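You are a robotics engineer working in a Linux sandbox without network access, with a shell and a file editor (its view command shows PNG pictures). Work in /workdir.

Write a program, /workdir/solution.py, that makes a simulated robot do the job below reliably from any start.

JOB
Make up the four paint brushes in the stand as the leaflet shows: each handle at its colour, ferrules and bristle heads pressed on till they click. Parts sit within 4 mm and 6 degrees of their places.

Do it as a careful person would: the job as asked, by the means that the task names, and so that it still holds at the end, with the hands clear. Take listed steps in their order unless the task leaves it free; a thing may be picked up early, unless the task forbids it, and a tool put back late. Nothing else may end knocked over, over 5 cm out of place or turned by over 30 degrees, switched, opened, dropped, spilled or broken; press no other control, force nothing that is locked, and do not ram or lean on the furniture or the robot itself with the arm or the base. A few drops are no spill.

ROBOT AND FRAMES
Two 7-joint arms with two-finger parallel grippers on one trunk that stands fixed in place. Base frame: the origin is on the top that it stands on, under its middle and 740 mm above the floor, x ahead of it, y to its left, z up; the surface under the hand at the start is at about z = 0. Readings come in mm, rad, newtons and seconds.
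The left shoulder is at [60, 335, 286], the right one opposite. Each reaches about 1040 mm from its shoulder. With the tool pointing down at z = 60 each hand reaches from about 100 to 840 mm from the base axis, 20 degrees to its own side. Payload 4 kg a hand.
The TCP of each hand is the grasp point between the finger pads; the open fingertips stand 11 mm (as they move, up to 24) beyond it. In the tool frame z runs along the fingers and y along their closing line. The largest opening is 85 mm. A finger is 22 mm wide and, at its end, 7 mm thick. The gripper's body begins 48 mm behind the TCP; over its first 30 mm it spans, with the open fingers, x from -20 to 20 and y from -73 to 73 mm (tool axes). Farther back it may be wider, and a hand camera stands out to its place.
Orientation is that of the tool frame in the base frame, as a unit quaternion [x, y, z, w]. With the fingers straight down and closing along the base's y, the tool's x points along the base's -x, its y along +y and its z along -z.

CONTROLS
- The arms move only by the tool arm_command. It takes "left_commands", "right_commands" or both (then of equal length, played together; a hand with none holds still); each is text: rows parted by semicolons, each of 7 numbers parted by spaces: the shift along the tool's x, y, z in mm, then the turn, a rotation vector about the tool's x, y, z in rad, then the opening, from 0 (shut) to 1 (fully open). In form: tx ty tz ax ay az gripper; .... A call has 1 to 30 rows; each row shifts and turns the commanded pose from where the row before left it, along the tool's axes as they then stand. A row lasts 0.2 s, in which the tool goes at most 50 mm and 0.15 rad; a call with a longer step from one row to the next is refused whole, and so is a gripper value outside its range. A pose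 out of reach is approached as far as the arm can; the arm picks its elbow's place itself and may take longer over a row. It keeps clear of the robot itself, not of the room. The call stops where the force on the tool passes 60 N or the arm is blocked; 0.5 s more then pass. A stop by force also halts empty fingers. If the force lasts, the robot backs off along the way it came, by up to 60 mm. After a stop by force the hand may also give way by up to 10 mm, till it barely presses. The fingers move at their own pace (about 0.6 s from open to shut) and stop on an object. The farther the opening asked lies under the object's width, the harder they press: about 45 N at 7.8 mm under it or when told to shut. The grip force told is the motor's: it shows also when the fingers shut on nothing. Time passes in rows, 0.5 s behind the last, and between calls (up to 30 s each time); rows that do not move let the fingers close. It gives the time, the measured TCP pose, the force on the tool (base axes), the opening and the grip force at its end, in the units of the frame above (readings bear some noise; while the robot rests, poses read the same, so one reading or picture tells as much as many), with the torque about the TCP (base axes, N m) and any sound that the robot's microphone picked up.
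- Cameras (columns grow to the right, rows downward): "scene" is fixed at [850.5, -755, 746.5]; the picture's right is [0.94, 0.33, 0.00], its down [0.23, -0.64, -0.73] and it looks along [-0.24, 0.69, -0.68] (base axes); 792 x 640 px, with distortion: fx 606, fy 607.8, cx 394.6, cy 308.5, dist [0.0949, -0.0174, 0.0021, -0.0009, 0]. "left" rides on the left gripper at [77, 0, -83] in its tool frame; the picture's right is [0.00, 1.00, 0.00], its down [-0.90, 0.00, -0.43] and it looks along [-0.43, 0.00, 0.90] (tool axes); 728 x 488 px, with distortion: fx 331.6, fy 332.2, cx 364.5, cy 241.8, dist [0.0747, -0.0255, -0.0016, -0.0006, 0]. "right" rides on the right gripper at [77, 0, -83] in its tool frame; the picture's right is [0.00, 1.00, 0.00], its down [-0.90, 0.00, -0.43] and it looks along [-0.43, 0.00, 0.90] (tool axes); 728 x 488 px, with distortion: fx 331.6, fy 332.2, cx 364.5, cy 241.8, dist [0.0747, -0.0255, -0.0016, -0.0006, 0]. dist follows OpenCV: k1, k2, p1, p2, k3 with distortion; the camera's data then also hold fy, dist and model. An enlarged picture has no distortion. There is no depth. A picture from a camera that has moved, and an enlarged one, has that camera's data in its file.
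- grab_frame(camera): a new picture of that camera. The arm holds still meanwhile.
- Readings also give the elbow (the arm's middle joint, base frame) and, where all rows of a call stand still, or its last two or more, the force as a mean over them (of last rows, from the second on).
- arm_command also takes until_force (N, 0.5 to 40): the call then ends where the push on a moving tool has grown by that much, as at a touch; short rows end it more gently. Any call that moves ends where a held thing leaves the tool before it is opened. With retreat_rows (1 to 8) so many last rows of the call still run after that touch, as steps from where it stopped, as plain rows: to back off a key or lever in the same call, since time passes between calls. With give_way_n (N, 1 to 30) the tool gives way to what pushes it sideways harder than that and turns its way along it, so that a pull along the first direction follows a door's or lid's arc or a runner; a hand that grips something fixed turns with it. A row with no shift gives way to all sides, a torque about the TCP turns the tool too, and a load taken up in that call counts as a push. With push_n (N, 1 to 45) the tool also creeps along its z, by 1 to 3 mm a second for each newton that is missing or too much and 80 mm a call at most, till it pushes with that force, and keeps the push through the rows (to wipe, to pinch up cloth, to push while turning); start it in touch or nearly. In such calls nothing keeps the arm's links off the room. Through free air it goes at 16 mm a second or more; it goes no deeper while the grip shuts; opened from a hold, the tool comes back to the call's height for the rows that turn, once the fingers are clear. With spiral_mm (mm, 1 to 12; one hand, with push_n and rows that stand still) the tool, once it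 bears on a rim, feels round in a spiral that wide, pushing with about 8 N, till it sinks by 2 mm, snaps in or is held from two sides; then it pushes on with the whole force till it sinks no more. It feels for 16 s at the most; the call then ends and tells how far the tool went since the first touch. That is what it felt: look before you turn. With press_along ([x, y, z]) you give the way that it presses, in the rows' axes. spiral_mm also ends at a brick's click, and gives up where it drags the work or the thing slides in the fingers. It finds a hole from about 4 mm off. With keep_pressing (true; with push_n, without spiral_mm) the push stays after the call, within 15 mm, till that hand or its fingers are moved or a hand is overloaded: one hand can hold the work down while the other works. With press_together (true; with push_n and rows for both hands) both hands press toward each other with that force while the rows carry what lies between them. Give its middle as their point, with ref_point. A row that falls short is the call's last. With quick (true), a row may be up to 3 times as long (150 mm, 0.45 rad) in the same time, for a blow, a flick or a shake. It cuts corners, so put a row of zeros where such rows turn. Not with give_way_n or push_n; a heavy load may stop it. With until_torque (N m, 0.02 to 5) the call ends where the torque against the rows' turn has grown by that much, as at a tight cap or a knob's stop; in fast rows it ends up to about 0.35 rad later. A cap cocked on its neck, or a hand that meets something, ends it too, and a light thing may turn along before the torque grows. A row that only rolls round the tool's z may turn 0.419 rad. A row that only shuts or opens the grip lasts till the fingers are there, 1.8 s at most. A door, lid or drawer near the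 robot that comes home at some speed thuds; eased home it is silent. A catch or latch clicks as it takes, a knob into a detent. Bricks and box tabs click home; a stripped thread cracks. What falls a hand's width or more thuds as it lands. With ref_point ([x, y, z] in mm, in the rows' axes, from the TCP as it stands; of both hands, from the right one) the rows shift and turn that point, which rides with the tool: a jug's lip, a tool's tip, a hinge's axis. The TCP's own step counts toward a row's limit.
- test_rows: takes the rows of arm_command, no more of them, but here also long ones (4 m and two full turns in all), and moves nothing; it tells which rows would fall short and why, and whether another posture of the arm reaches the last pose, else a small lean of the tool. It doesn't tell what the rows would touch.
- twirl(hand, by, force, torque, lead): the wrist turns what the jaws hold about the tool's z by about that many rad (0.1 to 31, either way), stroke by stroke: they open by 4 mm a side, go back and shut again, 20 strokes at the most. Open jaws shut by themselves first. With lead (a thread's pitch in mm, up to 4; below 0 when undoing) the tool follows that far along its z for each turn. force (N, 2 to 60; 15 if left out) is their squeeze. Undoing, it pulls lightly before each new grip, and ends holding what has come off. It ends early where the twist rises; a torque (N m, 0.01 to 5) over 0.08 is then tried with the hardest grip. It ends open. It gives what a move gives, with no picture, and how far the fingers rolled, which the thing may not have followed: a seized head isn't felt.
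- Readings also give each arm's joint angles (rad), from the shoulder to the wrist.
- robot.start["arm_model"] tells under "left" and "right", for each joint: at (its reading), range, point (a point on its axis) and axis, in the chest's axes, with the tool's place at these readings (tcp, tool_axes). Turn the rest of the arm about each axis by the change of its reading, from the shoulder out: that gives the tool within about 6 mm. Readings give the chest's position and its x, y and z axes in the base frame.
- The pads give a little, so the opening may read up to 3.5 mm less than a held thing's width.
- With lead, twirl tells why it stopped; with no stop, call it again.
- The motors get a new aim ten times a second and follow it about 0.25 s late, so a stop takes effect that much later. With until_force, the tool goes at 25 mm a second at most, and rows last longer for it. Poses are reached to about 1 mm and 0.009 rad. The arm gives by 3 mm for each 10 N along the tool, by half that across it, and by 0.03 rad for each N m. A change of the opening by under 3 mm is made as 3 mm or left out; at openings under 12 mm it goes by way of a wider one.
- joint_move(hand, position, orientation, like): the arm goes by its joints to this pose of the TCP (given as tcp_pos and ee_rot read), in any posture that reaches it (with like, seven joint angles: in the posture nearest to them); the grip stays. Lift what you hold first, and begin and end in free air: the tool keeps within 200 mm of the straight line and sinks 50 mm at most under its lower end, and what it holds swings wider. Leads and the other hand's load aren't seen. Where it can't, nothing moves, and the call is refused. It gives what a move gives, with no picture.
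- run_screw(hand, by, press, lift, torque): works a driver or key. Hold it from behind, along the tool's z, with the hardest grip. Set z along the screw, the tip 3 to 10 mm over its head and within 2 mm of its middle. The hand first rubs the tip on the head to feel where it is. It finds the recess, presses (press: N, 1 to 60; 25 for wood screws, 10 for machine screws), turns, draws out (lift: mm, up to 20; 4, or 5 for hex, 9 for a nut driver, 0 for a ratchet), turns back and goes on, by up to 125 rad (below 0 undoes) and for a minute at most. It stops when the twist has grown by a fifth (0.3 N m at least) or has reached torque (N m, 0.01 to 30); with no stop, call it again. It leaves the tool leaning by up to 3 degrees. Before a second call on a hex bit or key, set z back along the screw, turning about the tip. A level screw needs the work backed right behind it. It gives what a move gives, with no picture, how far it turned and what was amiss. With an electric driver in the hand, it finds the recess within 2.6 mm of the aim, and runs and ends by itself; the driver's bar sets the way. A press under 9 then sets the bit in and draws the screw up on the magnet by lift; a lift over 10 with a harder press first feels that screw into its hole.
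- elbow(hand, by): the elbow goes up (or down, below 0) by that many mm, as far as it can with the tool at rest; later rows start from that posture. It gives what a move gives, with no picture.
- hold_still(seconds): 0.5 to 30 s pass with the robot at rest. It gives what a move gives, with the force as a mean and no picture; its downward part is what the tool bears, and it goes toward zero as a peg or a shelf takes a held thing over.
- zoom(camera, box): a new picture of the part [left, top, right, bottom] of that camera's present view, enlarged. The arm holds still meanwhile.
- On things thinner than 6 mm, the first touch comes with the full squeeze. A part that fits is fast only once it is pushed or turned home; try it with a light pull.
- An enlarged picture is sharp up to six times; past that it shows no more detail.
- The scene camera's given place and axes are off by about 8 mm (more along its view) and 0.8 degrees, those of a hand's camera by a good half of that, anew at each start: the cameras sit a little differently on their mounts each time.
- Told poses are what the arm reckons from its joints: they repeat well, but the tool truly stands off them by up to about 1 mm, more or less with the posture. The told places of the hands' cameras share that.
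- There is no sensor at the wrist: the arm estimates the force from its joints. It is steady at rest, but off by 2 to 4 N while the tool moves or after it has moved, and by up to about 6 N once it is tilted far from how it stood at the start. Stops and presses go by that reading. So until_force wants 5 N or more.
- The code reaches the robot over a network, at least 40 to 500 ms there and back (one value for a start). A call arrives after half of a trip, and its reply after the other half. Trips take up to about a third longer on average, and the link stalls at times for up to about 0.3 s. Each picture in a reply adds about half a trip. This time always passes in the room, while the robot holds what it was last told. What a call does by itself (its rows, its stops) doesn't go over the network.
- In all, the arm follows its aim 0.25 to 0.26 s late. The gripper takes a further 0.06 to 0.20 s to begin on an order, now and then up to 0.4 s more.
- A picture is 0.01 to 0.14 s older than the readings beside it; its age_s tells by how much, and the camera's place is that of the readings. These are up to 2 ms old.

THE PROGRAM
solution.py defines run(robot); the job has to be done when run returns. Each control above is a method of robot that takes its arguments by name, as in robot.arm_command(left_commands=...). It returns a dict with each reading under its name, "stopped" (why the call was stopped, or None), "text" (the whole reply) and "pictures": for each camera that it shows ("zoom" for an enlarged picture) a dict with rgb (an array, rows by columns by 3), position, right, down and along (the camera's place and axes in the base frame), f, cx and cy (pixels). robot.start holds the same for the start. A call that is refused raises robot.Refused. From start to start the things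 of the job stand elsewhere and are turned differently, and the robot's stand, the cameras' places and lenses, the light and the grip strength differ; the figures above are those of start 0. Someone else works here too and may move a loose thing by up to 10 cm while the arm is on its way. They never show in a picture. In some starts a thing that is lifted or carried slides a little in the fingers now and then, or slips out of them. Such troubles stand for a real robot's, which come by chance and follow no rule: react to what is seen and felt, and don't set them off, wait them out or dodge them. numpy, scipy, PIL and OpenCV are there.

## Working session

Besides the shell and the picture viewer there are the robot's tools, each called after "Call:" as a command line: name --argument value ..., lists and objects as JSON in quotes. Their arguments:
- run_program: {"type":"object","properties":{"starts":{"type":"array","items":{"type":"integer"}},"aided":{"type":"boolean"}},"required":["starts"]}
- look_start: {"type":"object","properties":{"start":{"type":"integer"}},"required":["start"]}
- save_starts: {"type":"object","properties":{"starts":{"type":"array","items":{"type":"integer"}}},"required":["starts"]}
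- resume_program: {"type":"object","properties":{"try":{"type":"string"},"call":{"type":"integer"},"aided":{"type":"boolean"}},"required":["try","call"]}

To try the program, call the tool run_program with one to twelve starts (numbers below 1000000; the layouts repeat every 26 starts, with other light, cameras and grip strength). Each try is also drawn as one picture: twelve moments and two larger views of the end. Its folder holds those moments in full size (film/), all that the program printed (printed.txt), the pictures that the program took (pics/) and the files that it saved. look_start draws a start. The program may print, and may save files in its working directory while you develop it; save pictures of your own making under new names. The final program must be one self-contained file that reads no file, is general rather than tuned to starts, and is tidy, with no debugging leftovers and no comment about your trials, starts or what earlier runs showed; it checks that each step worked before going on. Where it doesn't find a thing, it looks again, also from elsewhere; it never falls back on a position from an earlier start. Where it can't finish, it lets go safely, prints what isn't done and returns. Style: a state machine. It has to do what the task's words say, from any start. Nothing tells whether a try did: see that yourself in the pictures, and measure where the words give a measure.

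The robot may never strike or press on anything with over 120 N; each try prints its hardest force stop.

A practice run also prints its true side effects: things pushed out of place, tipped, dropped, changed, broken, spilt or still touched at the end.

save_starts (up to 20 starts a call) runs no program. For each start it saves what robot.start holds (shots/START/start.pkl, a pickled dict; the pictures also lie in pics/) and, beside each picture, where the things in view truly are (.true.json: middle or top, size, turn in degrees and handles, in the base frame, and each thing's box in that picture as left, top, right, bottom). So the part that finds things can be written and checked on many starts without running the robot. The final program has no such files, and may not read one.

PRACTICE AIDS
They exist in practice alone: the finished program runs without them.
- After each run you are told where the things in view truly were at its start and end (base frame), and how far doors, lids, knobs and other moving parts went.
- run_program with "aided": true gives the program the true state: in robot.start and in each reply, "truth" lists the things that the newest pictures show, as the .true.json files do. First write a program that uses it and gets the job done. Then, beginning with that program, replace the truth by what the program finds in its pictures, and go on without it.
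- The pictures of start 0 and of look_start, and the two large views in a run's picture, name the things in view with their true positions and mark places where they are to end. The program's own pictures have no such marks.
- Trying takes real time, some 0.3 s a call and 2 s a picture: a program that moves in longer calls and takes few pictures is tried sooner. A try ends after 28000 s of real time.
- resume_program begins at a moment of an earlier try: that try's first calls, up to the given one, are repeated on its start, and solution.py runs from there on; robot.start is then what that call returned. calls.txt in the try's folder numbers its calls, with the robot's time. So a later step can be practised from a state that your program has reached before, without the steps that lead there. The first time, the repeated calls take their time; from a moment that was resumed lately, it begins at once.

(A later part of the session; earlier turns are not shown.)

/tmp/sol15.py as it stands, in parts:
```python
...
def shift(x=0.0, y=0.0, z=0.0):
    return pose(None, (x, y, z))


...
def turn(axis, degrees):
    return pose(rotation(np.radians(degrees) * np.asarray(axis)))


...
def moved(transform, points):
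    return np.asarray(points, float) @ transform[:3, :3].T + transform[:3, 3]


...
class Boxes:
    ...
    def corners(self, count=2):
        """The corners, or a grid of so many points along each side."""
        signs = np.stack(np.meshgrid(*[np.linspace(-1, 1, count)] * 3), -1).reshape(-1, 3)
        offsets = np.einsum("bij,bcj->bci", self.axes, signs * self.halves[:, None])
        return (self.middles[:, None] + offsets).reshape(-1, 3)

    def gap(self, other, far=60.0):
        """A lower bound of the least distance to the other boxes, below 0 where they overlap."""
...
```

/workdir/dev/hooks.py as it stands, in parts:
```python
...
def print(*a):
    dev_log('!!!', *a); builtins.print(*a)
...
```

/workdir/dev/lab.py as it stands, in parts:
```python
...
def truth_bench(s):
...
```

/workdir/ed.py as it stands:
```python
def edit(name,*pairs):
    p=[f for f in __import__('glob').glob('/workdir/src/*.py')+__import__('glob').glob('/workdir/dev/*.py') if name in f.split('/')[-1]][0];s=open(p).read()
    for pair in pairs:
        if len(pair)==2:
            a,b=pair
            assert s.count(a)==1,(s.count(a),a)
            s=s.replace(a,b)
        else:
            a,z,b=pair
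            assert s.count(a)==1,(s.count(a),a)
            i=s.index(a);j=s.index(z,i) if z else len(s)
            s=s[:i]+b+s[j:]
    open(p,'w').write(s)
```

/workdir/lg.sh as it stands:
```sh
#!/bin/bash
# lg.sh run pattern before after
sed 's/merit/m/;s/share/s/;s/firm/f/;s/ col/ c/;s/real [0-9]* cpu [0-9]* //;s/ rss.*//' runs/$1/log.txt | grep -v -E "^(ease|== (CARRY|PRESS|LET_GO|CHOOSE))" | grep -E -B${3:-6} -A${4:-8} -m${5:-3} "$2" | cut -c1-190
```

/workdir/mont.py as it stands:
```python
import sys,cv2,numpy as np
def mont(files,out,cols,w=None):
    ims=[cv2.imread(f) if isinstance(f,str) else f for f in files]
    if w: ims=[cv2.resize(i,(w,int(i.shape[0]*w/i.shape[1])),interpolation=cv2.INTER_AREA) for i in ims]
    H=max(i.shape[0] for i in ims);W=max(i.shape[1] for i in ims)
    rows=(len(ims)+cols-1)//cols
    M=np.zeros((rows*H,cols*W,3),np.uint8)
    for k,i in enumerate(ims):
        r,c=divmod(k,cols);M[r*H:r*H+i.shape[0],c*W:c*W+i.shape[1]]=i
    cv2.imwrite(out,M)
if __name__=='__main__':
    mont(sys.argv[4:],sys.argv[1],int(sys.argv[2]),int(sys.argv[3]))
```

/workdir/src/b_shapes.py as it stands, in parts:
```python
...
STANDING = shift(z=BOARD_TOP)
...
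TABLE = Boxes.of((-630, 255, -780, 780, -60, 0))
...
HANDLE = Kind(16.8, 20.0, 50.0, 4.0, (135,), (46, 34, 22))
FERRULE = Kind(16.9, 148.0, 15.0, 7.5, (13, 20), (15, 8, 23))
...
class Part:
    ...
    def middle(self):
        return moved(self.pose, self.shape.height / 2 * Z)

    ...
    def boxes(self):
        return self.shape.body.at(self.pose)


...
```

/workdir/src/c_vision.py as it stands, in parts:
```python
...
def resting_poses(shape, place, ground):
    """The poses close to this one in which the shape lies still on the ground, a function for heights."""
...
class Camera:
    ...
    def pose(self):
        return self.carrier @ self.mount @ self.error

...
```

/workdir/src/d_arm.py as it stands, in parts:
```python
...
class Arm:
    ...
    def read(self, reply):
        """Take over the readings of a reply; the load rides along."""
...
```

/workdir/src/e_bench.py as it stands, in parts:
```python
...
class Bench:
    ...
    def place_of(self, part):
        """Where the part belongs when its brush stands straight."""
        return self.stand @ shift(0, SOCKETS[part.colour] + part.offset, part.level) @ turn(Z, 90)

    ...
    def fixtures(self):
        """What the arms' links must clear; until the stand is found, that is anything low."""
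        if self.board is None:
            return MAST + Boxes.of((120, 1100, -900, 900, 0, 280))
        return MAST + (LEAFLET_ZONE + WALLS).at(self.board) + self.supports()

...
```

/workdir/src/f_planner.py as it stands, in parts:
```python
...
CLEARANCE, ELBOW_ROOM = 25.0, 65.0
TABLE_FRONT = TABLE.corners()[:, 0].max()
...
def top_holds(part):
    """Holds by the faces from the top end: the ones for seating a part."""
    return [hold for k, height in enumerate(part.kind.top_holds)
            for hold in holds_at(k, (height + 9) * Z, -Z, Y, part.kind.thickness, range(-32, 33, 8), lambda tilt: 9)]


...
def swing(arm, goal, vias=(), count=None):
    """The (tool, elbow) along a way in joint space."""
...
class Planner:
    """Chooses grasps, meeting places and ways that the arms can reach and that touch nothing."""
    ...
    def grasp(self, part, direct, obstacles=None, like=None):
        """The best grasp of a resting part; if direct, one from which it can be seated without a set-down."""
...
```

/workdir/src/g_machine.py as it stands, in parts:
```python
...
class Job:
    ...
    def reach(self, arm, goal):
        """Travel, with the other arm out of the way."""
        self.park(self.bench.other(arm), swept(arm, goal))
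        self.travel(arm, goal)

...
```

Call:
run_program --starts '[2,4,16,0,7,10,3,9]' --aided true

```text
start 2: the program ran to its end; ended at 1326 s after 737 calls; force stops 0; side effects: none; picture: runs/017_start2/film.png
truly, at the start (base frame, mm): blue brush handle middle [676.0, -278.0, 17.0], turned 135.0 degrees; orange brush handle middle [602.0, -204.0, 17.0], turned 135.0 degrees; yellow brush handle middle [241.0, 157.0, 17.0], turned 135.0 degrees; red brush handle middle [178.0, 220.0, 17.0], turned 135.0 degrees; double tin ferrule middle [843.0, -150.0, 18.0], turned -63.0 degrees; twin bristle head middle [497.0, 115.0, 44.0], turned 135.0 degrees; twin bristle head middle [363.0, 143.0, 15.0], turned -143.0 degrees; wide tin ferrule middle [664.0, -80.0, 18.0], turned -150.0 degrees; wide bristle head middle [394.0, 218.0, 44.0], turned 135.0 degrees; medium tin ferrule middle [596.0, -62.0, 18.0], turned 89.0 degrees; medium bristle head middle [333.0, 279.0, 44.0], turned 135.0 degrees; narrow tin ferrule middle [653.0, 47.0, 18.0], turned 157.0 degrees; narrow bristle head middle [285.0, 327.0, 44.0], turned 135.0 degrees; brush leaflet middle [278.0, -220.0, 133.0], turned 133.0 degrees; brush stand middle [423.0, -23.0, 40.0], turned 135.0 degrees; brush job board middle [458.0, 13.0, 9.0], turned 135.0 degrees
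truly, at the end (base frame, mm): blue brush handle middle [511.0, -111.0, 102.0], turned -45.0 degrees; orange brush handle middle [440.0, -40.0, 102.0], turned -45.0 degrees; yellow brush handle middle [380.0, 20.0, 102.0], turned -45.0 degrees; red brush handle middle [332.0, 68.0, 102.0], turned -45.0 degrees; double tin ferrule middle [511.0, -111.0, 185.0], turned 135.0 degrees; twin bristle head middle [497.0, -97.0, 218.0], turned 135.0 degrees; twin bristle head middle [525.0, -125.0, 217.0], turned 135.0 degrees; wide tin ferrule middle [440.0, -40.0, 185.0], turned 135.0 degrees; wide bristle head middle [440.0, -40.0, 218.0], turned 135.0 degrees; medium tin ferrule middle [380.0, 20.0, 185.0], turned -45.0 degrees; medium bristle head middle [380.0, 20.0, 218.0], turned 136.0 degrees; narrow tin ferrule middle [332.0, 68.0, 185.0], turned 135.0 degrees; narrow bristle head middle [332.0, 68.0, 218.0], turned 135.0 degrees; brush leaflet middle [278.0, -220.0, 133.0], turned 133.0 degrees; brush stand middle [423.0, -23.0, 40.0], turned 135.0 degrees
HAND_OVER: the orange handle slipped out of the right hand
HAND_OVER: the blue handle slipped out of the right hand
HAND_OVER: the red handle slipped out of the right hand
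HAND_OVER: the medium ferrule slipped out of the right hand
ALIGN: the wide ferrule slipped out of the right hand
HAND_OVER: the double ferrule slipped out of the left hand
ALIGN: the narrow head slipped out of the left hand
HAND_OVER: the first twin head slipped out of the left hand
All four brushes are made up.

start 4: the program ran to its end; ended at 1535 s after 716 calls; force stops 0; side effects: none; picture: runs/017_start4/film.png
truly, at the start (base frame, mm): blue brush handle middle [217.0, -181.0, 17.0], turned 45.0 degrees; orange brush handle middle [291.0, -107.0, 17.0], turned 45.0 degrees; yellow brush handle middle [652.0, 253.0, 17.0], turned 45.0 degrees; red brush handle middle [715.0, 317.0, 17.0], turned 45.0 degrees; double tin ferrule middle [343.0, -340.0, 18.0], turned -32.0 degrees; twin bristle head middle [632.0, -45.0, 15.0], turned 106.0 degrees; twin bristle head middle [697.0, 19.0, 15.0], turned -18.0 degrees; wide tin ferrule middle [402.0, -211.0, 26.0], turned 45.0 degrees; wide bristle head middle [713.0, 101.0, 44.0], turned 45.0 degrees; medium tin ferrule middle [453.0, -79.0, 18.0], turned -109.0 degrees; medium bristle head middle [774.0, 162.0, 44.0], turned 45.0 degrees; narrow tin ferrule middle [561.0, -96.0, 18.0], turned -67.0 degrees; narrow bristle head middle [822.0, 209.0, 44.0], turned 45.0 degrees; brush leaflet middle [381.0, 342.0, 133.0], turned 43.0 degrees; brush stand middle [472.0, 72.0, 40.0], turned 45.0 degrees; brush job board middle [508.0, 37.0, 9.0], turned 45.0 degrees
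truly, at the end (base frame, mm): blue brush handle middle [384.0, -16.0, 102.0], turned -135.0 degrees; orange brush handle middle [455.0, 55.0, 102.0], turned -135.0 degrees; yellow brush handle middle [571.0, 69.0, 21.0], turned 150.0 degrees; red brush handle middle [563.0, 163.0, 102.0], turned -135.0 degrees; double tin ferrule middle [384.0, -16.0, 185.0], turned -135.0 degrees; twin bristle head middle [461.0, -116.0, 27.0], turned 108.0 degrees; twin bristle head middle [397.0, -2.0, 218.0], turned 45.0 degrees; wide tin ferrule middle [361.0, 151.0, 9.0], turned 49.0 degrees; wide bristle head middle [714.0, 101.0, 44.0], turned 45.0 degrees; medium tin ferrule middle [453.0, -78.0, 18.0], turned -109.0 degrees; medium bristle head middle [774.0, 162.0, 44.0], turned 45.0 degrees; narrow tin ferrule middle [563.0, 163.0, 185.0], turned 45.0 degrees; narrow bristle head middle [563.0, 163.0, 218.0], turned 45.0 degrees; brush leaflet middle [381.0, 342.0, 133.0], turned 43.0 degrees; brush stand middle [472.0, 72.0, 40.0], turned 45.0 degrees
ALIGN: the yellow handle slipped out of the right hand
HAND_OVER: the narrow ferrule slipped out of the right hand
ALIGN: the wide ferrule slipped out of the right hand
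ALIGN: the double ferrule slipped out of the left hand
HAND_OVER: the first twin head slipped out of the right hand
HAND_OVER: the first twin head slipped out of the left hand
Not home: yellow handle, wide ferrule, medium ferrule, first twin head, wide head, medium head

start 16: the program ran to its end; ended at 1183 s after 657 calls; force stops 0; side effects: none; picture: runs/017_start16/film.png
truly, at the start (base frame, mm): blue brush handle middle [712.0, -243.0, 17.0], turned 135.0 degrees; orange brush handle middle [637.0, -169.0, 17.0], turned 135.0 degrees; yellow brush handle middle [277.0, 192.0, 17.0], turned 135.0 degrees; red brush handle middle [213.0, 256.0, 17.0], turned 135.0 degrees; double tin ferrule middle [819.0, -192.0, 18.0], turned 141.0 degrees; twin bristle head middle [533.0, 150.0, 44.0], turned 135.0 degrees; twin bristle head middle [570.0, 210.0, 14.0], turned -149.0 degrees; wide tin ferrule middle [741.0, -58.0, 26.0], turned 135.0 degrees; wide bristle head middle [429.0, 254.0, 44.0], turned 135.0 degrees; medium tin ferrule middle [697.0, 33.0, 18.0], turned 15.0 degrees; medium bristle head middle [368.0, 315.0, 44.0], turned 135.0 degrees; narrow tin ferrule middle [666.0, 97.0, 18.0], turned 180.0 degrees; narrow bristle head middle [321.0, 362.0, 44.0], turned 135.0 degrees; brush leaflet middle [280.0, -153.0, 133.0], turned 136.0 degrees; brush stand middle [458.0, 13.0, 40.0], turned 135.0 degrees; brush job board middle [494.0, 48.0, 9.0], turned 135.0 degrees
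truly, at the end (base frame, mm): blue brush handle middle [547.0, -76.0, 102.0], turned -45.0 degrees; orange brush handle middle [476.0, -4.0, 102.0], turned -45.0 degrees; yellow brush handle middle [415.0, 55.0, 102.0], turned -45.0 degrees; red brush handle middle [368.0, 103.0, 102.0], turned -45.0 degrees; double tin ferrule middle [547.0, -76.0, 185.0], turned 135.0 degrees; twin bristle head middle [561.0, -90.0, 218.0], turned 135.0 degrees; twin bristle head middle [533.0, -62.0, 218.0], turned 135.0 degrees; wide tin ferrule middle [476.0, -4.0, 185.0], turned 135.0 degrees; wide bristle head middle [476.0, -4.0, 218.0], turned 135.0 degrees; medium tin ferrule middle [415.0, 55.0, 185.0], turned 135.0 degrees; medium bristle head middle [416.0, 55.0, 218.0], turned 135.0 degrees; narrow tin ferrule middle [368.0, 103.0, 185.0], turned 135.0 degrees; narrow bristle head middle [368.0, 103.0, 218.0], turned 135.0 degrees; brush leaflet middle [280.0, -153.0, 133.0], turned 136.0 degrees
HAND_OVER: the blue handle slipped out of the right hand
HAND_OVER: the narrow ferrule slipped out of the left hand
ALIGN: the double ferrule slipped out of the left hand
ALIGN: the narrow head slipped out of the left hand
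All four brushes are made up.

start 0: the program ran to its end; ended at 678 s after 354 calls; force stops 0; side effects: none; picture: runs/017_start0/film.png
truly, at the start (base frame, mm): blue brush handle middle [482.0, -375.0, 17.0], turned 90.0 degrees; orange brush handle middle [482.0, -270.0, 17.0], turned 90.0 degrees; yellow brush handle middle [481.0, 240.0, 17.0], turned 90.0 degrees; red brush handle middle [481.0, 330.0, 17.0], turned 90.0 degrees; double tin ferrule middle [680.0, -425.0, 18.0], turned 9.0 degrees; twin bristle head middle [633.0, 30.0, 44.0], turned 90.0 degrees; twin bristle head middle [703.0, 48.0, 14.0], turned 103.0 degrees; wide tin ferrule middle [648.0, -223.0, 18.0], turned 157.0 degrees; wide bristle head middle [633.0, 176.0, 44.0], turned 90.0 degrees; medium tin ferrule middle [573.0, -183.0, 18.0], turned 140.0 degrees; medium bristle head middle [633.0, 262.0, 44.0], turned 90.0 degrees; narrow tin ferrule middle [613.0, -41.0, 18.0], turned 174.0 degrees; narrow bristle head middle [633.0, 330.0, 44.0], turned 90.0 degrees; brush stand middle [483.0, -15.0, 40.0], turned 90.0 degrees; brush job board middle [533.0, -15.0, 9.0], turned 90.0 degrees; brush leaflet middle [200.0, -47.0, 133.0], turned 82.0 degrees
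truly, at the end (base frame, mm): blue brush handle middle [483.0, -139.0, 102.0], turned -90.0 degrees; orange brush handle middle [483.0, -40.0, 102.0], turned -90.0 degrees; yellow brush handle middle [483.0, 45.0, 102.0], turned -90.0 degrees; red brush handle middle [483.0, 113.0, 102.0], turned -90.0 degrees; double tin ferrule middle [577.0, -238.0, 18.0], turned -160.0 degrees; twin bristle head middle [633.0, 30.0, 44.0], turned 90.0 degrees; twin bristle head middle [703.0, 48.0, 14.0], turned 102.0 degrees; wide tin ferrule middle [483.0, -40.0, 185.0], turned 90.0 degrees; wide bristle head middle [633.0, 176.0, 44.0], turned 90.0 degrees; medium tin ferrule middle [564.0, -163.0, 18.0], turned 168.0 degrees; medium bristle head middle [633.0, 262.0, 44.0], turned 90.0 degrees; narrow tin ferrule middle [595.0, -78.0, 18.0], turned 178.0 degrees; narrow bristle head middle [633.0, 330.0, 44.0], turned 90.0 degrees
HAND_OVER: the blue handle slipped out of the right hand
HAND_OVER: the narrow ferrule slipped out of the right hand
HAND_OVER: the medium ferrule slipped out of the right hand
HAND_OVER: the double ferrule slipped out of the right hand
HAND_OVER: the right arm was stopped: stopped in row 12 (right hand): the held thing left the tool; the commanded pose is now the measured one
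SET_DOWN: no room to lay the double ferrule down
SET_DOWN: no room to lay the double ferrule down
SET_DOWN: no room to lay the double ferrule down
SET_DOWN: no room to lay the double ferrule down
SET_DOWN: no room to lay the double ferrule down
SET_DOWN: no room to lay the double ferrule down
SET_DOWN: no room to lay the double ferrule down
SET_DOWN: no room to lay the double ferrule down
SET_DOWN: no room to lay the double ferrule down
SET_DOWN: no room to lay the double ferrule down
SET_DOWN: no room to lay the double ferrule down
SET_DOWN: no room to lay the double ferrule down
SET_DOWN: no room to lay the double ferrule down
SET_DOWN: no room to lay the double ferrule down
SET_DOWN: no room to lay the double ferrule down
SET_DOWN: no room to lay the double ferrule down
SET_DOWN: no room to lay the double ferrule down
SET_DOWN: no room to lay the double ferrule down
SET_DOWN: no room to lay the double ferrule down
SET_DOWN: no room to lay the double ferrule down
SET_DOWN: no room to lay the double ferrule down
no room to lay the double ferrule down
the double ferrule slipped out of the right hand
Not home: double ferrule, medium ferrule, narrow ferrule, first twin head, second twin head, wide head, medium head, narrow head

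start 7: the program ran to its end; ended at 2064 s after 1102 calls; force stops 0; side effects: none; picture: runs/017_start7/film.png
truly, at the start (base frame, mm): blue brush handle middle [217.0, -181.0, 17.0], turned 45.0 degrees; orange brush handle middle [291.0, -107.0, 17.0], turned 45.0 degrees; yellow brush handle middle [652.0, 253.0, 17.0], turned 45.0 degrees; red brush handle middle [715.0, 317.0, 17.0], turned 45.0 degrees; double tin ferrule middle [373.0, -289.0, 18.0], turned -75.0 degrees; twin bristle head middle [610.0, -3.0, 44.0], turned 45.0 degrees; twin bristle head middle [694.0, -3.0, 15.0], turned 121.0 degrees; wide tin ferrule middle [413.0, -195.0, 18.0], turned 110.0 degrees; wide bristle head middle [713.0, 101.0, 44.0], turned 45.0 degrees; medium tin ferrule middle [449.0, -127.0, 18.0], turned 22.0 degrees; medium bristle head middle [774.0, 162.0, 44.0], turned 45.0 degrees; narrow tin ferrule middle [578.0, -93.0, 18.0], turned -135.0 degrees; narrow bristle head middle [822.0, 209.0, 44.0], turned 45.0 degrees; brush leaflet middle [243.0, 232.0, 133.0], turned 54.0 degrees; brush stand middle [472.0, 72.0, 40.0], turned 45.0 degrees; brush job board middle [508.0, 37.0, 9.0], turned 45.0 degrees
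truly, at the end (base frame, mm): blue brush handle middle [384.0, -16.0, 102.0], turned -135.0 degrees; orange brush handle middle [454.0, 54.0, 102.0], turned -135.0 degrees; yellow brush handle middle [515.0, 115.0, 102.0], turned -135.0 degrees; red brush handle middle [563.0, 163.0, 102.0], turned -135.0 degrees; double tin ferrule middle [384.0, -16.0, 185.0], turned -135.0 degrees; twin bristle head middle [621.0, -15.0, 41.0], turned 45.0 degrees; twin bristle head middle [370.0, -30.0, 218.0], turned 45.0 degrees; wide tin ferrule middle [454.0, 54.0, 185.0], turned 45.0 degrees; wide bristle head middle [454.0, 54.0, 218.0], turned 45.0 degrees; medium tin ferrule middle [515.0, 115.0, 185.0], turned -135.0 degrees; medium bristle head middle [515.0, 115.0, 218.0], turned 45.0 degrees; narrow tin ferrule middle [563.0, 163.0, 185.0], turned 45.0 degrees; narrow bristle head middle [563.0, 163.0, 218.0], turned 45.0 degrees; brush leaflet middle [243.0, 232.0, 133.0], turned 54.0 degrees; brush stand middle [473.0, 72.0, 40.0], turned 45.0 degrees
HAND_OVER: the orange handle slipped out of the left hand
ALIGN: the yellow handle slipped out of the right hand
HAND_OVER: the red handle slipped out of the left hand
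HAND_OVER: the medium ferrule slipped out of the left hand
ALIGN: the narrow ferrule slipped out of the left hand
HAND_OVER: the double ferrule slipped out of the right hand
HAND_OVER: the wide ferrule slipped out of the left hand
Not home: second twin head

start 10: the program ran to its end; ended at 1238 s after 714 calls; force stops 0; side effects: none; picture: runs/017_start10/film.png
truly, at the start (base frame, mm): blue brush handle middle [712.0, -243.0, 17.0], turned 135.0 degrees; orange brush handle middle [637.0, -169.0, 17.0], turned 135.0 degrees; yellow brush handle middle [277.0, 192.0, 17.0], turned 135.0 degrees; red brush handle middle [213.0, 256.0, 17.0], turned 135.0 degrees; double tin ferrule middle [869.0, -100.0, 18.0], turned -122.0 degrees; twin bristle head middle [533.0, 150.0, 44.0], turned 135.0 degrees; twin bristle head middle [535.0, 226.0, 15.0], turned 111.0 degrees; wide tin ferrule middle [748.0, -99.0, 18.0], turned -139.0 degrees; wide bristle head middle [429.0, 254.0, 44.0], turned 135.0 degrees; medium tin ferrule middle [728.0, 22.0, 18.0], turned -56.0 degrees; medium bristle head middle [368.0, 315.0, 44.0], turned 135.0 degrees; narrow tin ferrule middle [602.0, -20.0, 18.0], turned -90.0 degrees; narrow bristle head middle [321.0, 362.0, 44.0], turned 135.0 degrees; brush stand middle [458.0, 13.0, 40.0], turned 135.0 degrees; brush leaflet middle [257.0, -163.0, 133.0], turned 144.0 degrees; brush job board middle [494.0, 48.0, 9.0], turned 135.0 degrees
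truly, at the end (base frame, mm): blue brush handle middle [546.0, -76.0, 102.0], turned -45.0 degrees; orange brush handle middle [476.0, -5.0, 102.0], turned -45.0 degrees; yellow brush handle middle [416.0, 55.0, 102.0], turned -45.0 degrees; red brush handle middle [368.0, 103.0, 102.0], turned -45.0 degrees; double tin ferrule middle [547.0, -76.0, 185.0], turned 135.0 degrees; twin bristle head middle [546.0, -48.0, 105.0], turned 135.0 degrees; twin bristle head middle [560.0, -90.0, 218.0], turned 135.0 degrees; wide tin ferrule middle [476.0, -5.0, 185.0], turned 135.0 degrees; wide bristle head middle [476.0, -5.0, 218.0], turned 135.0 degrees; medium tin ferrule middle [416.0, 55.0, 185.0], turned 135.0 degrees; medium bristle head middle [416.0, 55.0, 218.0], turned 136.0 degrees; narrow tin ferrule middle [368.0, 103.0, 185.0], turned 135.0 degrees; narrow bristle head middle [368.0, 103.0, 218.0], turned 135.0 degrees; brush leaflet middle [257.0, -163.0, 133.0], turned 144.0 degrees
HAND_OVER: the yellow handle slipped out of the right hand
PICK: the blue handle slipped out of the right hand
ALIGN: the second twin head slipped out of the left hand
HAND_OVER: the first twin head slipped out of the left hand
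Not home: second twin head

start 3: the program ran to its end; ended at 1389 s after 761 calls; force stops 0; side effects: none; picture: runs/017_start3/film.png
truly, at the start (base frame, mm): blue brush handle middle [482.0, -375.0, 17.0], turned 90.0 degrees; orange brush handle middle [482.0, -270.0, 17.0], turned 90.0 degrees; yellow brush handle middle [482.0, 240.0, 17.0], turned 90.0 degrees; red brush handle middle [482.0, 330.0, 17.0], turned 90.0 degrees; double tin ferrule middle [622.0, -424.0, 18.0], turned 73.0 degrees; twin bristle head middle [692.0, 43.0, 15.0], turned 16.0 degrees; twin bristle head middle [702.0, 128.0, 14.0], turned -38.0 degrees; wide tin ferrule middle [614.0, -251.0, 18.0], turned 167.0 degrees; wide bristle head middle [633.0, 176.0, 44.0], turned 90.0 degrees; medium tin ferrule middle [597.0, -146.0, 18.0], turned -85.0 degrees; medium bristle head middle [633.0, 262.0, 44.0], turned 90.0 degrees; narrow tin ferrule middle [678.0, -104.0, 18.0], turned -2.0 degrees; narrow bristle head middle [633.0, 329.0, 44.0], turned 90.0 degrees; brush stand middle [483.0, -15.0, 40.0], turned 90.0 degrees; brush job board middle [533.0, -15.0, 9.0], turned 90.0 degrees; brush leaflet middle [192.0, 20.0, 133.0], turned 89.0 degrees
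truly, at the end (base frame, mm): blue brush handle middle [483.0, -140.0, 102.0], turned -90.0 degrees; orange brush handle middle [483.0, -40.0, 102.0], turned -90.0 degrees; yellow brush handle middle [483.0, 45.0, 102.0], turned -90.0 degrees; red brush handle middle [483.0, 113.0, 102.0], turned -90.0 degrees; double tin ferrule middle [483.0, -140.0, 185.0], turned 90.0 degrees; twin bristle head middle [483.0, -120.0, 218.0], turned 90.0 degrees; twin bristle head middle [483.0, -159.0, 218.0], turned 90.0 degrees; wide tin ferrule middle [483.0, -40.0, 185.0], turned 90.0 degrees; wide bristle head middle [483.0, -40.0, 218.0], turned 90.0 degrees; medium tin ferrule middle [483.0, 45.0, 185.0], turned 90.0 degrees; medium bristle head middle [483.0, 45.0, 218.0], turned 90.0 degrees; narrow tin ferrule middle [483.0, 113.0, 185.0], turned 90.0 degrees; narrow bristle head middle [483.0, 113.0, 218.0], turned -90.0 degrees; brush leaflet middle [192.0, 20.0, 133.0], turned 89.0 degrees
HAND_OVER: the blue handle slipped out of the right hand
ALIGN: the medium ferrule slipped out of the left hand
ALIGN: the wide ferrule slipped out of the left hand
HAND_OVER: no clear way for the left arm
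HAND_OVER: no clear way for the left arm
HAND_OVER: no clear way for the left arm
HAND_OVER: no clear way for the left arm
HAND_OVER: no clear way for the left arm
HAND_OVER: no clear way for the left arm
ALIGN: the narrow head slipped out of the left hand
ALIGN: the medium head slipped out of the left hand
SET_DOWN: the first twin head slipped out of the right hand
All four brushes are made up.

start 9: the program ran to its end; ended at 1680 s after 845 calls; force stops 0; side effects: none; picture: runs/017_start9/film.png
truly, at the start (base frame, mm): blue brush handle middle [217.0, -181.0, 17.0], turned 45.0 degrees; orange brush handle middle [291.0, -107.0, 17.0], turned 45.0 degrees; yellow brush handle middle [652.0, 253.0, 17.0], turned 45.0 degrees; red brush handle middle [715.0, 317.0, 17.0], turned 45.0 degrees; double tin ferrule middle [336.0, -349.0, 18.0], turned -10.0 degrees; twin bristle head middle [626.0, -39.0, 44.0], turned 66.0 degrees; twin bristle head middle [667.0, -5.0, 15.0], turned -54.0 degrees; wide tin ferrule middle [407.0, -197.0, 18.0], turned 35.0 degrees; wide bristle head middle [713.0, 101.0, 44.0], turned 45.0 degrees; medium tin ferrule middle [513.0, -173.0, 18.0], turned 100.0 degrees; medium bristle head middle [774.0, 162.0, 44.0], turned 45.0 degrees; narrow tin ferrule middle [552.0, -86.0, 18.0], turned 36.0 degrees; narrow bristle head middle [822.0, 209.0, 44.0], turned 45.0 degrees; brush leaflet middle [344.0, 298.0, 133.0], turned 39.0 degrees; brush stand middle [472.0, 72.0, 40.0], turned 45.0 degrees; brush job board middle [508.0, 37.0, 9.0], turned 45.0 degrees
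truly, at the end (base frame, mm): blue brush handle middle [384.0, -16.0, 102.0], turned -135.0 degrees; orange brush handle middle [455.0, 54.0, 102.0], turned -135.0 degrees; yellow brush handle middle [515.0, 114.0, 102.0], turned -135.0 degrees; red brush handle middle [562.0, 162.0, 102.0], turned 45.0 degrees; double tin ferrule middle [384.0, -16.0, 185.0], turned 45.0 degrees; twin bristle head middle [398.0, -2.0, 218.0], turned -135.0 degrees; twin bristle head middle [370.0, -30.0, 218.0], turned 45.0 degrees; wide tin ferrule middle [455.0, 54.0, 185.0], turned 45.0 degrees; wide bristle head middle [455.0, 54.0, 218.0], turned 45.0 degrees; medium tin ferrule middle [515.0, 114.0, 185.0], turned 45.0 degrees; medium bristle head middle [514.0, 114.0, 218.0], turned 45.0 degrees; narrow tin ferrule middle [527.0, 19.0, 24.0], turned -45.0 degrees; narrow bristle head middle [822.0, 209.0, 44.0], turned 45.0 degrees; brush leaflet middle [344.0, 298.0, 133.0], turned 39.0 degrees; brush stand middle [472.0, 72.0, 40.0], turned 45.0 degrees
HAND_OVER: the yellow handle slipped out of the left hand
HAND_OVER: the blue handle slipped out of the left hand
HAND_OVER: the red handle slipped out of the left hand
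ALIGN: the wide ferrule slipped out of the right hand
HAND_OVER: the narrow ferrule slipped out of the right hand
ALIGN: the second twin head slipped out of the right hand
ALIGN: the wide head slipped out of the right hand
ALIGN: the second twin head slipped out of the right hand
ALIGN: the medium head slipped out of the left hand
Not home: narrow ferrule, narrow head
```

```bash
cd /workdir && ./lg.sh 017_start4 'test drop (yellow|wide f|first)' 0 14 6 | grep -v -E "elbow|stopped in|RECOVER" | cut -c1-150; ./lg.sh 017_start4 'twin head slipped out of the left' 2 12 1 | grep -v elbow | cut -c1-150
```

```text
!!! test drop yellow handle [-13.7  86.5 225.5]
!!! ALIGN: the yellow handle slipped out of the right hand
   fit 22 found yellow handle m 0.67 s 0.69 f 0.62 c 0.69 seen 826 at [71.3 66.8 21.7] err [-0.8 -1.   0.4] tilt 94.0/93 
== APPROACH blue handle left clock 303 call 141
   fit 23 track blue handle m 0.56 s 0.55 f 0.37 c 0.76 seen 529 at [  -1.9 -359.9   17.2] err [-1.3 -0.5  0.1] tilt 90.0/90 
== PICK blue handle left clock 320 call 147
== HAND_OVER blue handle left clock 334 call 154
   fit 24 grip blue handle m 0.64 s 0.69 f 0.47 c 0.77 seen 473 at [  89.  -238.4  105.4] err [-0.5  0.7  2.1] tilt 70.3/69 
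== ALIGN blue handle right clock 358 call 165
   fit 25 grip blue handle m 0.67 s 0.56 f 0.53 c 0.91 seen 548 at [   0.6 -124.1  168. ] err [-0.9  0.6  1.9] tilt 1.0/1 
   fit 26 stand brush stand m 0.89 s 0.88 f 0.82 c 0.97 seen 1795 at [-0.2  0.  39.8] err [-0.2  0.2 -0.4] tilt 0.1/0 
== INSERT blue handle right clock 369 call 171
insert 2.40 [-1.   0.4  0.9]
--
!!! test drop wide ferrule [-14.9 -25.7 234.1]
!!! ALIGN: the wide ferrule slipped out of the right hand
   fit 36 found wide ferrule m 0.59 s 0.63 f 0.57 c 0.92 seen 99 at [-130.7  -23.     8.4] err [ 3.5  0.1 -0.5] tilt 90.0/90 g0.1
== APPROACH double ferrule right clock 703 call 331
   fit 37 track double ferrule m 0.69 s 0.73 f 0.66 c 0.67 seen 390 at [ 201.  -382.8   17.7] err [ 0.  -0.5 -0.7] tilt 89.9/90 g1.7
== PICK double ferrule right clock 717 call 335
== HAND_OVER double ferrule right clock 726 call 339
   fit 38 grip double ferrule m 0.72 s 0.70 f 0.58 c 0.88 seen 248 at [  27.2 -240.6  103.3] err [-0.1 -0.   0.1] tilt 31.4/32 g3.4
== ALIGN double ferrule left clock 755 call 352
!!! test drop double ferrule [ 101.1 -119.   370.7]
   > l heard: thud
!!! ALIGN: the double ferrule slipped out of the left hand
   fit 39 track narrow ferrule m 0.57 s 0.50 f 0.44 c 0.78 seen 121 at [120.6 -44.3  17.4] err [-0.5  0.2 -0.9] tilt 89.9/90 g1.7
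--
!!! test drop first twin head [ 130.2 -128.8   82.1]
!!! HAND_OVER: the first twin head slipped out of the left hand
   fit 58 track medium ferrule m 0.36 s 0.46 f 0.38 c 0.24 seen 204 at [  93.2 -119.6   17.4] err [ 0.2 -0.1 -0.9] tilt 89.9/90 g3.0
== SURVEY first twin head left clock 1257 call 592
   fit 59 found medium ferrule m 0.60 s 0.58 f 0.41 c 0.80 seen 544 at [  92.8 -119.9   17.4] err [-0.1 -0.4 -0.9] tilt 90.1/90 g0.1
== APPROACH narrow head left clock 1288 call 608
   fit 60 track narrow head m 0.82 s 0.84 f 0.66 c 0.95 seen 248 at [149.5 344.8  43. ] err [-0.5  0.3 -1.5] tilt 0.0/0 
== PICK narrow head left clock 1302 call 612
== ALIGN narrow head left clock 1314 call 618
   fit 61 grip narrow head m 0.65 s 0.80 f 0.61 c 0.54 seen 191 at [-23.8 128.9 250.5] err [ 0.1 -0.2 -0.7] tilt 0.4/0 
   fit 62 seated narrow ferrule m 0.75 s 0.69 f 0.62 c 0.94 seen 138 at [ -0.4 127.3 185.1] err [-0.7 -0.4 -0.1] tilt 0.3/0 g4.9
== INSERT narrow head left clock 1320 call 622
insert 5.76 [-0.1 -0.7 -1.1]
press 16 [-1.2 -0.5 15.9] False [ 0.3 -1.1 -1.3] [-0.4 -0.1 -0.5]
== HAND_OVER first twin head left clock 1246 call 584
!!! test drop first twin head [ 130.2 -128.8   82.1]
!!! HAND_OVER: the first twin head slipped out of the left hand
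== RECOVER first twin head left clock 1256 call 589
   fit 58 track medium ferrule m 0.36 s 0.46 f 0.38 c 0.24 seen 204 at [  93.2 -119.6   17.4] err [ 0.2 -0.1 -0.9] tilt 89.9/90 g3.0
== SURVEY first twin head left clock 1257 call 592
   fit 59 found medium ferrule m 0.60 s 0.58 f 0.41 c 0.80 seen 544 at [  92.8 -119.9   17.4] err [-0.1 -0.4 -0.9] tilt 90.1/90 g0.1
== APPROACH narrow head left clock 1288 call 608
   fit 60 track narrow head m 0.82 s 0.84 f 0.66 c 0.95 seen 248 at [149.5 344.8  43. ] err [-0.5  0.3 -1.5] tilt 0.0/0 
== PICK narrow head left clock 1302 call 612
== ALIGN narrow head left clock 1314 call 618
   fit 61 grip narrow head m 0.65 s 0.80 f 0.61 c 0.54 seen 191 at [-23.8 128.9 250.5] err [ 0.1 -0.2 -0.7] tilt 0.4/0 
   fit 62 seated narrow ferrule m 0.75 s 0.69 f 0.62 c 0.94 seen 138 at [ -0.4 127.3 185.1] err [-0.7 -0.4 -0.1] tilt 0.3/0 g4.9
== INSERT narrow head left clock 1320 call 622
insert 5.76 [-0.1 -0.7 -1.1]
```

```bash
cd /workdir && ./lg.sh 017_start0 'arm was stopped' 8 3 1 | grep -v elbow| cut -c1-150; tail -12 runs/017_start0/trace.txt | cut -c1-90; echo; ./lg.sh 017_start9 'test drop narrow f' 0 40 1 | grep -v -E "elbow|^press|^insert|^let" | grep -E "narrow|SURV" | cut -c1-150; grep "fit.*narrow ferr" runs/017_start9/log.txt | tail -3;  echo; grep -E "second twin" runs/017_start7/log.txt | grep -E "fit" | cut -c1-170 | head -12
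```

```text
   fit 50 found double ferrule m 0.64 s 0.66 f 0.60 c 0.72 seen 172 at [ 102.8 -399.5   17.5] err [ 0.3 -0.1 -0.5] tilt 90.1/90 g0.1
== APPROACH double ferrule right clock 630 call 338
   fit 51 track double ferrule m 0.74 s 0.72 f 0.66 c 0.82 seen 398 at [ 102.1 -399.5   17.7] err [-0.3 -0.1 -0.3] tilt 90.1/90 g1.0
== PICK double ferrule right clock 651 call 345
== HAND_OVER double ferrule right clock 660 call 350
   > r stopped in row 12 (right hand): the held thing left the tool; the commanded pose is now the measured one
!!! HAND_OVER: the right arm was stopped: stopped in row 12 (right hand): the held thing left the tool; the commanded pose is now the measured one
== RECOVER double ferrule right clock 673 call 353
== HAND_OVER double ferrule right clock 673 call 353
== SET_DOWN double ferrule right clock 673 call 353
341 r [ 574.6 -408.6   79.4] z [0.13, -0.1, -0.99] F [-0.4 -0.7 -1.3] w 12.0 q [-0.39, 0.7
342 r [ 574.5 -408.5   79.4] z [0.13, -0.1, -0.99] F [-0.5 -0.4 -1.1] w 12.0 q [-0.26, 0.7
343 r [ 574.6 -408.6   79.4] z [0.13, -0.1, -0.99] F [-0.6 -0.5 -1.1] w 85.2 q [-0.26, 0.7
346 r [ 576.1 -411.    50.4] z [0.13, -0.09, -0.99] F [-0.1 -1.3 -1.2] w 85.2 q [-0.26, 0.
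347 r [ 577.3 -410.6   51.4] z [0.13, -0.09, -0.99] F [-0.3 -0.5 -1.1] w 85.2 q [-0.26, 0.
348 r [ 579.4 -412.9   25.2] z [0.12, -0.09, -0.99] F [-0.6  0.3 -1.7] w 85.2 q [-0.26, 0.
349 r [ 579.4 -412.7   25.5] z [0.12, -0.09, -0.99] F [-0.9  0.4 -1.2] w 80.0 q [-0.26, 0.
350 r [ 579.7 -412.4   60.6] z [0.12, -0.09, -0.99] F [-1.   0.1 -0.8] w 80.0 q [-0.28, 0.
351 r [ 570.4 -370.7   74.7] z [-0.11, 0.16, -0.98] F [-1.  -0.6 -0.9] w 80.0 q [-0.19, 0.
352 r [ 571.2 -312.6   75.2] z [-0.14, 0.49, -0.86] F [ 1.6 -0.9 -4.5] w 80.0 q [-0.15, 0.
353 r [ 570.7 -264.1   67.6] z [0.0, 0.76, -0.65] F [ 0.7 -1.1 -2.9] w 20.0 q [-0.18, 0.98
354 r [ 503.  -360.3  386.4] z [-0.02, 0.33, -0.94] F [-0.6 -1.2 -3. ] w 0.0 q [-0.02, 0.3

!!! test drop narrow ferrule [ 99.2 -37.5 113.3]
!!! HAND_OVER: the narrow ferrule slipped out of the right hand
== RECOVER narrow ferrule right clock 874 call 431
   fit 53 found narrow ferrule m 0.64 s 0.72 f 0.64 c 0.57 seen 191 at [76.9  2.1 23.4] err [-0.1 -0.  -0.7] tilt 90.0/90 g0.1
== SURVEY wide ferrule left clock 1031 call 513
== SURVEY wide ferrule left clock 1053 call 525
== SURVEY wide ferrule left clock 1082 call 541
   fit 5 found narrow ferrule merit 0.80 share 0.74 firm 0.66 col 0.99 seen 421 at [168.3 -55.   17.5] err [ 0.   0.  -0.6] tilt 90.0/90 g0.1
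   fit 52 track narrow ferrule merit 0.68 share 0.67 firm 0.62 col 0.76 seen 195 at [168.2 -54.9  17.4] err [-0.1  0.2 -0.7] tilt 90.1/90 g3.8
   fit 53 found narrow ferrule merit 0.64 share 0.72 firm 0.64 col 0.57 seen 191 at [76.9  2.1 23.4] err [-0.1 -0.  -0.7] tilt 90.0/90 g0.1

   fit 4 found second twin head merit 0.82 share 0.82 firm 0.75 col 0.90 seen 740 at [149.7  44.7  43. ] err [-0.4  0.4 -1.7] tilt 0.3/0 
   fit 19 track second twin head merit 0.44 share 0.47 firm 0.41 col 0.44 seen 327 at [153.6  42.9  42.9] err [-9.9 -0.7  0.3] tilt 0.1/30 
```

```bash
cd /workdir && ./lg.sh 017_start7 'test drop yellow' 0 6 1 | cut -c1-150; ./lg.sh 017_start10 'test drop second' 0 4 1 | cut -c1-150; ./lg.sh 017_start3 'no clear way' 8 1 1 | grep -v elbow | cut -c1-150; cat runs/017_*/log.txt | grep -c "test drop"; grep -h -A12 "test drop" runs/017_*/log.txt | grep -E "test drop|found" | sed -E 's/merit ([0-9.]+).* at /m\1 /; s/err.*tilt//; s/ +/ /g' | awk '/test drop/{printf "\n%s", $0; next}{printf " =>%s", $0}' | sed -E 's/!!! test drop //; s/fit [0-9]+ found //' | cut -c1-140
```

```text
!!! test drop yellow handle [ 97.  176.6 212.7]
   > r heard: thud
!!! ALIGN: the yellow handle slipped out of the right hand
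== RECOVER yellow handle right clock 202 call 107
   fit 19 track second twin head m 0.44 s 0.47 f 0.41 c 0.44 seen 327 at [153.6  42.9  42.9] err [-9.9 -0.7  0.3] tilt 0.1/30 
   fit 20 found yellow handle m 0.78 s 0.75 f 0.67 c 0.93 seen 787 at [114.1  90.7  22. ] err [ 0.7 -0.3  0.2] tilt 88.6/88 
== SURVEY yellow handle right clock 203 call 110
!!! test drop second twin head [  18.9 -105.3  270.9]
   > l heard: thud
!!! ALIGN: the second twin head slipped out of the left hand
== RECOVER second twin head left clock 808 call 456
== SURVEY second twin head left clock 809 call 459
press 26 [-0.8 -1.5 25. ] True [ 0.7 -0.1 -1.4] [-0.2  0.3  0. ]
let go [ 1.4 -1.   3.9] [483.4 -39.8 210.4]
== VERIFY wide ferrule right clock 773 call 422
   fit 61 seated wide ferrule m 0.76 s 0.73 f 0.62 c 0.92 seen 277 at [ -0.4 -25.9 184.6] err [ 0.1 -0.5 -1.7] tilt 0.3/0 g5.4
== APPROACH medium ferrule left clock 773 call 424
   fit 62 track medium ferrule m 0.77 s 0.73 f 0.65 c 0.92 seen 297 at [-69.1 134.7  20.3] err [-0.2 -0.1 -1.9] tilt 95.2/94 g1.6
== PICK medium ferrule left clock 789 call 430
== HAND_OVER medium ferrule left clock 796 call 434
!!! HAND_OVER: no clear way for the left arm
== RECOVER medium ferrule left clock 796 call 434
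45

blue handle [ -2. -358.2 57.1] => blue handle m0.71 [ 0.3 -358.5 17.2] 89.6/90 
narrow ferrule [117.5 -69.3 82.7] => narrow f 90.0/90 g0.1
medium ferrule [ 89. -161.4 60.7] => medium f 90.1/90 g0.1
double ferrule [ 105.1 -405.4 65.7] => double f 90.1/90 g0.1
yellow handle [ 18.8 280.5 87.2] => yellow handle m0.72 [ 25.4 284.1 26. ] 84.4/84 
second twin head [ 18.9 -105.3 270.9] => second twin head m0.75 [ 18.9 -105.5 104.1] 0.6/0 
first twin head [ 130.8 -160.2 65.8] => first twin head m0.78 [ 115.3 -177.9 15.3] 90.0/90 
blue handle [ 7.1 -286.1 94. ] => blue handle m0.75 [ 11. -282.6 17.3] 89.9/90 
narrow ferrule [178.5 -88. 54. ] => narrow f 90.0/90 g0.1
double ferrule [ 38.5 -126.7 234.8] => double f 0.1/180 g0.1
narrow head [-22.6 169.3 305.1] => narrow head m0.78 [ -7.3 222.3 15.3] 90.1/90 
orange handle [ 25.2 -234.7 120.4] => orange handle m0.73 [ 36.7 -205.2 28.2] 84.5/84  => fit 23 found medium f 90.1/90 g0.1
blue handle [ 36.1 -279.9 94. ] => blue handle m0.69 [ 60.5 -276.7 29.1] 79.9/80 
red handle [ 44.3 352.2 150.9] => red handle m0.80 [ 42.9 342.7 17.2] 89.7/90 
medium ferrule [ 90.5 -219.2 87.4] => medium f 89.9/90 g0.1
wide ferrule [ 114.8 -118.8 147.6] => wide f 0.1/0 g0.1
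double ferrule [ 48.2 -382.7 75.2] => double f 90.2/90 g0.1
narrow head [-24.6 127.1 268.7] => narrow head m0.81 [-102.4 132.4 15.3] 89.9/90 
first twin head [ 115.3 -120.3 68.6] => first twin head m0.80 [ 97.2 -152.9 15.3] 89.9/90 
blue handle [ -7.4 -353.9 69.4] => blue handle m0.71 [ -3.8 -352. 17.4] 89.7/90 
medium ferrule [-16. 60. 233.9] => medium f 85.7/94 g0.1
wide ferrule [ 81.7 -37.3 165.3] => wide f 90.1/90 g0.1
narrow head [-14.6 345.8 293.3] => narrow head m0.81 [-24.3 456.3 10.9] 100.2/101 
medium head [-23.9 229. 305.2] => medium head m0.81 [-64.9 464.1 10.6] 84.2/84 
first twin head [91.1 79. 99.4] => first twin head m0.75 [76.9 63. 17.8] 86.1/87 
yellow handle [-13.7 86.5 225.5] => yellow handle m0.67 [71.3 66.8 21.7] 94.0/93 
narrow ferrule [120.9 -53.8 84.8] => narrow f 90.1/90 g0.1
wide ferrule [-14.9 -25.7 234.1] => wide f 90.0/90 g0.1
double ferrule [ 101.1 -119. 370.7] => double f 0.0/0 g0.1
first twin head [ 130.2 -128.8 82.1] => medium f 90.1/90 g0.1
orange handle [ -1.6 -262.7 59.6] => orange handle m0.69 [ 2.3 -267.3 17.3] 89.8/90 
yellow handle [ 97. 176.6 212.7] => yellow handle m0.78 [114.1 90.7 22. ] 88.6/88 
red handle [ 3.8 324.7 82.7] => red handle m0.80 [ 6.9 321. 17.3] 89.9/90 
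medium ferrule [ 85.7 -99.1 156.6] => medium f 85.0/86 g0.1
narrow ferrule [106.7 81.9 141.1] => narrow f 100.6/80 g0.1
double ferrule [ 112. -242.1 88.2] => double f 85.6/94 g0.1
wide ferrule [ 129.5 -238.7 64.8] => wide f 90.0/90 g0.1
yellow handle [ 0.5 243.1 84.4] => yellow handle m0.78 [ 6.1 239.2 17.2] 89.7/90 
blue handle [ 71.3 -272.4 93.4] => blue handle m0.72 [ 73.2 -275.4 17.2] 89.8/90 
red handle [ 28.5 237.3 99.3]
wide ferrule [ 40.9 -127.1 220.6] => wide f 93.2/87 g0.1
narrow ferrule [ 99.2 -37.5 113.3] => narrow f 90.0/90 g0.1
second twin head [136.8 30.1 135.9] => second twin head m0.76 [93.3 75.9 15.3] 89.9/90 
wide head [106.4 -25.1 271.1] => wide head m0.82 [104.6 -79.5 39.8] 89.9/90 
medium head [ 84.8 62.4 216.9] => medium head m0.77 [188. 185.5 20.8] 91.1/92 
```

```bash
cd /workdir && python - <<'E'
from ed import edit
edit('f_planner',
("""    if up[2] > 0:
        return top_holds(part)""","""    places = [(0.4""",
"""    length = 34 if kind is FERRULE else 67
    if part.seated or kind is HANDLE and up[2] > 0:
        return top_holds(part)
    if up[2] > 0:
        return top_holds(part) + holds_at(2, (height - 15) * Z, -Z, X, part.width, range(-54, 55, 18))
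    if up[2] < 0:
        return (holds_at(0, 10 * Z, Z, X, part.width, (-35, -20, 20, 35))
                + holds_at(1, 1 * Z, Z, Y, kind.thickness, (-35, -20, 20, 35)))
    if up[0]:
        brink = up * (part.width / 2 - 10)
        return (holds_at(0, brink + 6 * Z, -up, Y, kind.thickness, range(-45, 46, 15))
                + holds_at(1, brink + height / 2 * Z, -up, Z, length, range(-45, 46, 15)) * (kind is not HANDLE))
"""),
("""        length = 34 if kind is FERRULE else 67
        places +=""","""        places +="""),
("def holds_at(cost, point, down, closing, width, tilts, beyond):","def holds_at(cost, point, down, closing, width, tilts, beyond=lambda tilt: 8):"),
("""    \"\"\"How bad it would be""","""def swing(""",
'''    """How bad it would be to lose a part at these points of the board's frame: it may bounce out of reach."""
    front, _, height = np.transpose(points)
    return height / 100 + 30 * np.exp(-(2 * np.subtract.outer((TABLE_FRONT, LEAFLET_FOOT), front) / height) ** 2).sum(0)


'''),
("TABLE_FRONT = TABLE.corners()[:, 0].max()","TABLE_FRONT, LEAFLET_FOOT = 255.0, -170.0"),
("for wanted in (CLEARANCE, CLEARANCE / 2):","for wanted in (17 if arm.load else CLEARANCE, 10):"))
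edit('d_arm',("""        if self.load and self.opening < 4:
""","""        if self.load and "left the tool" in str(reply["stopped"]):
            self.read(self.robot.hold_still(seconds=1))
        if self.load and self.opening < 4:
"""))
E
cat > dev/t17.py <<'E'
exec(open('/workdir/dev/lab.py').read())
rng=np.random.default_rng(int(sys.argv[1]));t0=time.time();res=[]
while time.time()-t0<float(sys.argv[2]):
    s=rng.choice([0,4,2]);b=truth_bench(s);P=Planner(b);p=b.parts[rng.integers(13)]
    for q in b.parts:
        q.seated=q is not p and (q.level<p.level or q.level==p.level and rng.random()<.5);q.pose=b.place_of(q) if q.seated else None
    rests=[r.pose for r in p.shape.rests]+[STANDING@shift(z=34)@turn(X,180)]*(p.kind is FERRULE)
    k=0 if rng.random()<.6 else rng.integers(len(rests));R=rests[k];R=shift(*-moved(R,Z*p.shape.height/2)[:2])@R
    u,v,yaw=rng.uniform(-125,235),rng.normal()*170,rng.uniform(0,360)
    p.pose=resting_poses(p.shape,b.board@shift(u,v)@turn(Z,yaw)@R,b.ground)[0]
    if p.boxes().gap(b.fixtures())<-2.5 or k and abs(p.pose[2,:3]).max()<.98: continue
    g=P.grasp(p,False);r='ok' if g else 'NONE'
    if not g and hasattr(P,'drag'): r='drag' if P.drag(p) else 'NONE'
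    res.append((u,r))
    if r=='NONE': print(s,p.name,'rest',k,'u%d v%d z%d yaw%d'%(u,v,p.middle[2],yaw%180),end=' | ')
print()
for lo in range(-125,235,45): x=[r for u,r in res if lo<=u<lo+45];print(lo,len(x),x.count('drag'),x.count('NONE'),end=' | ')
E
export OMP_NUM_THREADS=1; (python dev/t17.py 1 20 > o1.txt 2>&1 & python dev/t17.py 2 20 > o2.txt 2>&1; wait); cat o1.txt; echo; tail -1 o2.txt
```

```text
0 wide ferrule rest 2 u6 v104 z102 yaw132 | 2 narrow head rest 1 u12 v-5 z104 yaw6 | 4 wide ferrule rest 2 u13 v-49 z102 yaw43 | 0 wide ferrule rest 0 u-101 v-137 z17 yaw76 | 4 narrow ferrule rest 1 u-15 v-94 z87 yaw174 | 0 wide ferrule rest 1 u-24 v-147 z87 yaw78 | 0 wide head rest 2 u26 v-64 z100 yaw60 | 0 blue handle rest 0 u215 v-338 z16 yaw177 | 4 double ferrule rest 3 u4 v67 z87 yaw132 | 
-125 5 0 1 | -80 3 0 0 | -35 9 0 4 | 10 12 0 3 | 55 8 0 0 | 100 7 0 0 | 145 9 0 0 | 190 6 0 1 | 
-125 7 0 2 | -80 2 0 0 | -35 10 0 5 | 10 3 0 0 | 55 3 0 0 | 100 7 0 0 | 145 9 0 0 | 190 6 0 0 | 
```

```bash
cd /workdir && sed -i 's/p.boxes().gap(b.fixtures())<-2.5/p.boxes().gap(b.fixtures())<-2.5 or p.boxes().gap(b.part_boxes(p))<0/' dev/t17.py; export OMP_NUM_THREADS=1; (python dev/t17.py 1 120 > o1.txt 2>&1 & python dev/t17.py 2 120 > o2.txt 2>&1; wait); cat o1.txt | sed 's/ferrule/f/g;s/handle/H/g;s/head/h/g;s/rest /r/g'; echo; tail -1 o2.txt
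```

```text
4 wide f r2 u13 v-49 z102 yaw43 | 0 wide f r0 u-101 v-137 z17 yaw76 | 4 narrow f r1 u-15 v-94 z87 yaw174 | 0 wide f r1 u-24 v-147 z87 yaw78 | 0 wide h r2 u26 v-64 z100 yaw60 | 0 blue H r0 u215 v-338 z16 yaw177 | 4 blue H r0 u71 v185 z20 yaw167 | 2 second twin h r2 u-40 v-36 z32 yaw99 | 0 narrow h r2 u-72 v-129 z21 yaw79 | 4 blue H r0 u-115 v-459 z8 yaw29 | 2 second twin h r1 u-8 v-147 z104 yaw171 | 4 double f r0 u-68 v-110 z21 yaw156 | 2 red H r0 u48 v-93 z22 yaw172 | 4 first twin h r0 u8 v-72 z76 yaw142 | 0 wide h r2 u2 v-72 z100 yaw56 | 2 narrow f r0 u-7 v7 z78 yaw179 | 4 narrow f r0 u-50 v-30 z22 yaw25 | 4 first twin h r0 u-14 v-60 z76 yaw42 | 2 second twin h r1 u-38 v166 z48 yaw12 | 4 narrow f r0 u-53 v-33 z21 yaw161 | 0 second twin h r1 u31 v71 z103 yaw138 | 0 yellow H r0 u225 v368 z14 yaw178 | 2 double f r3 u20 v45 z87 yaw44 | 2 red H r0 u-63 v39 z20 yaw11 | 0 yellow H r0 u-65 v3 z47 yaw159 | 
-125 33 0 2 | -80 58 0 8 | -35 40 0 7 | 10 56 0 5 | 55 64 0 1 | 100 57 0 0 | 145 72 0 0 | 190 67 0 2 | 
-125 40 0 6 | -80 50 0 14 | -35 29 0 4 | 10 36 0 2 | 55 62 0 1 | 100 67 0 0 | 145 64 0 0 | 190 81 0 0 | 
```

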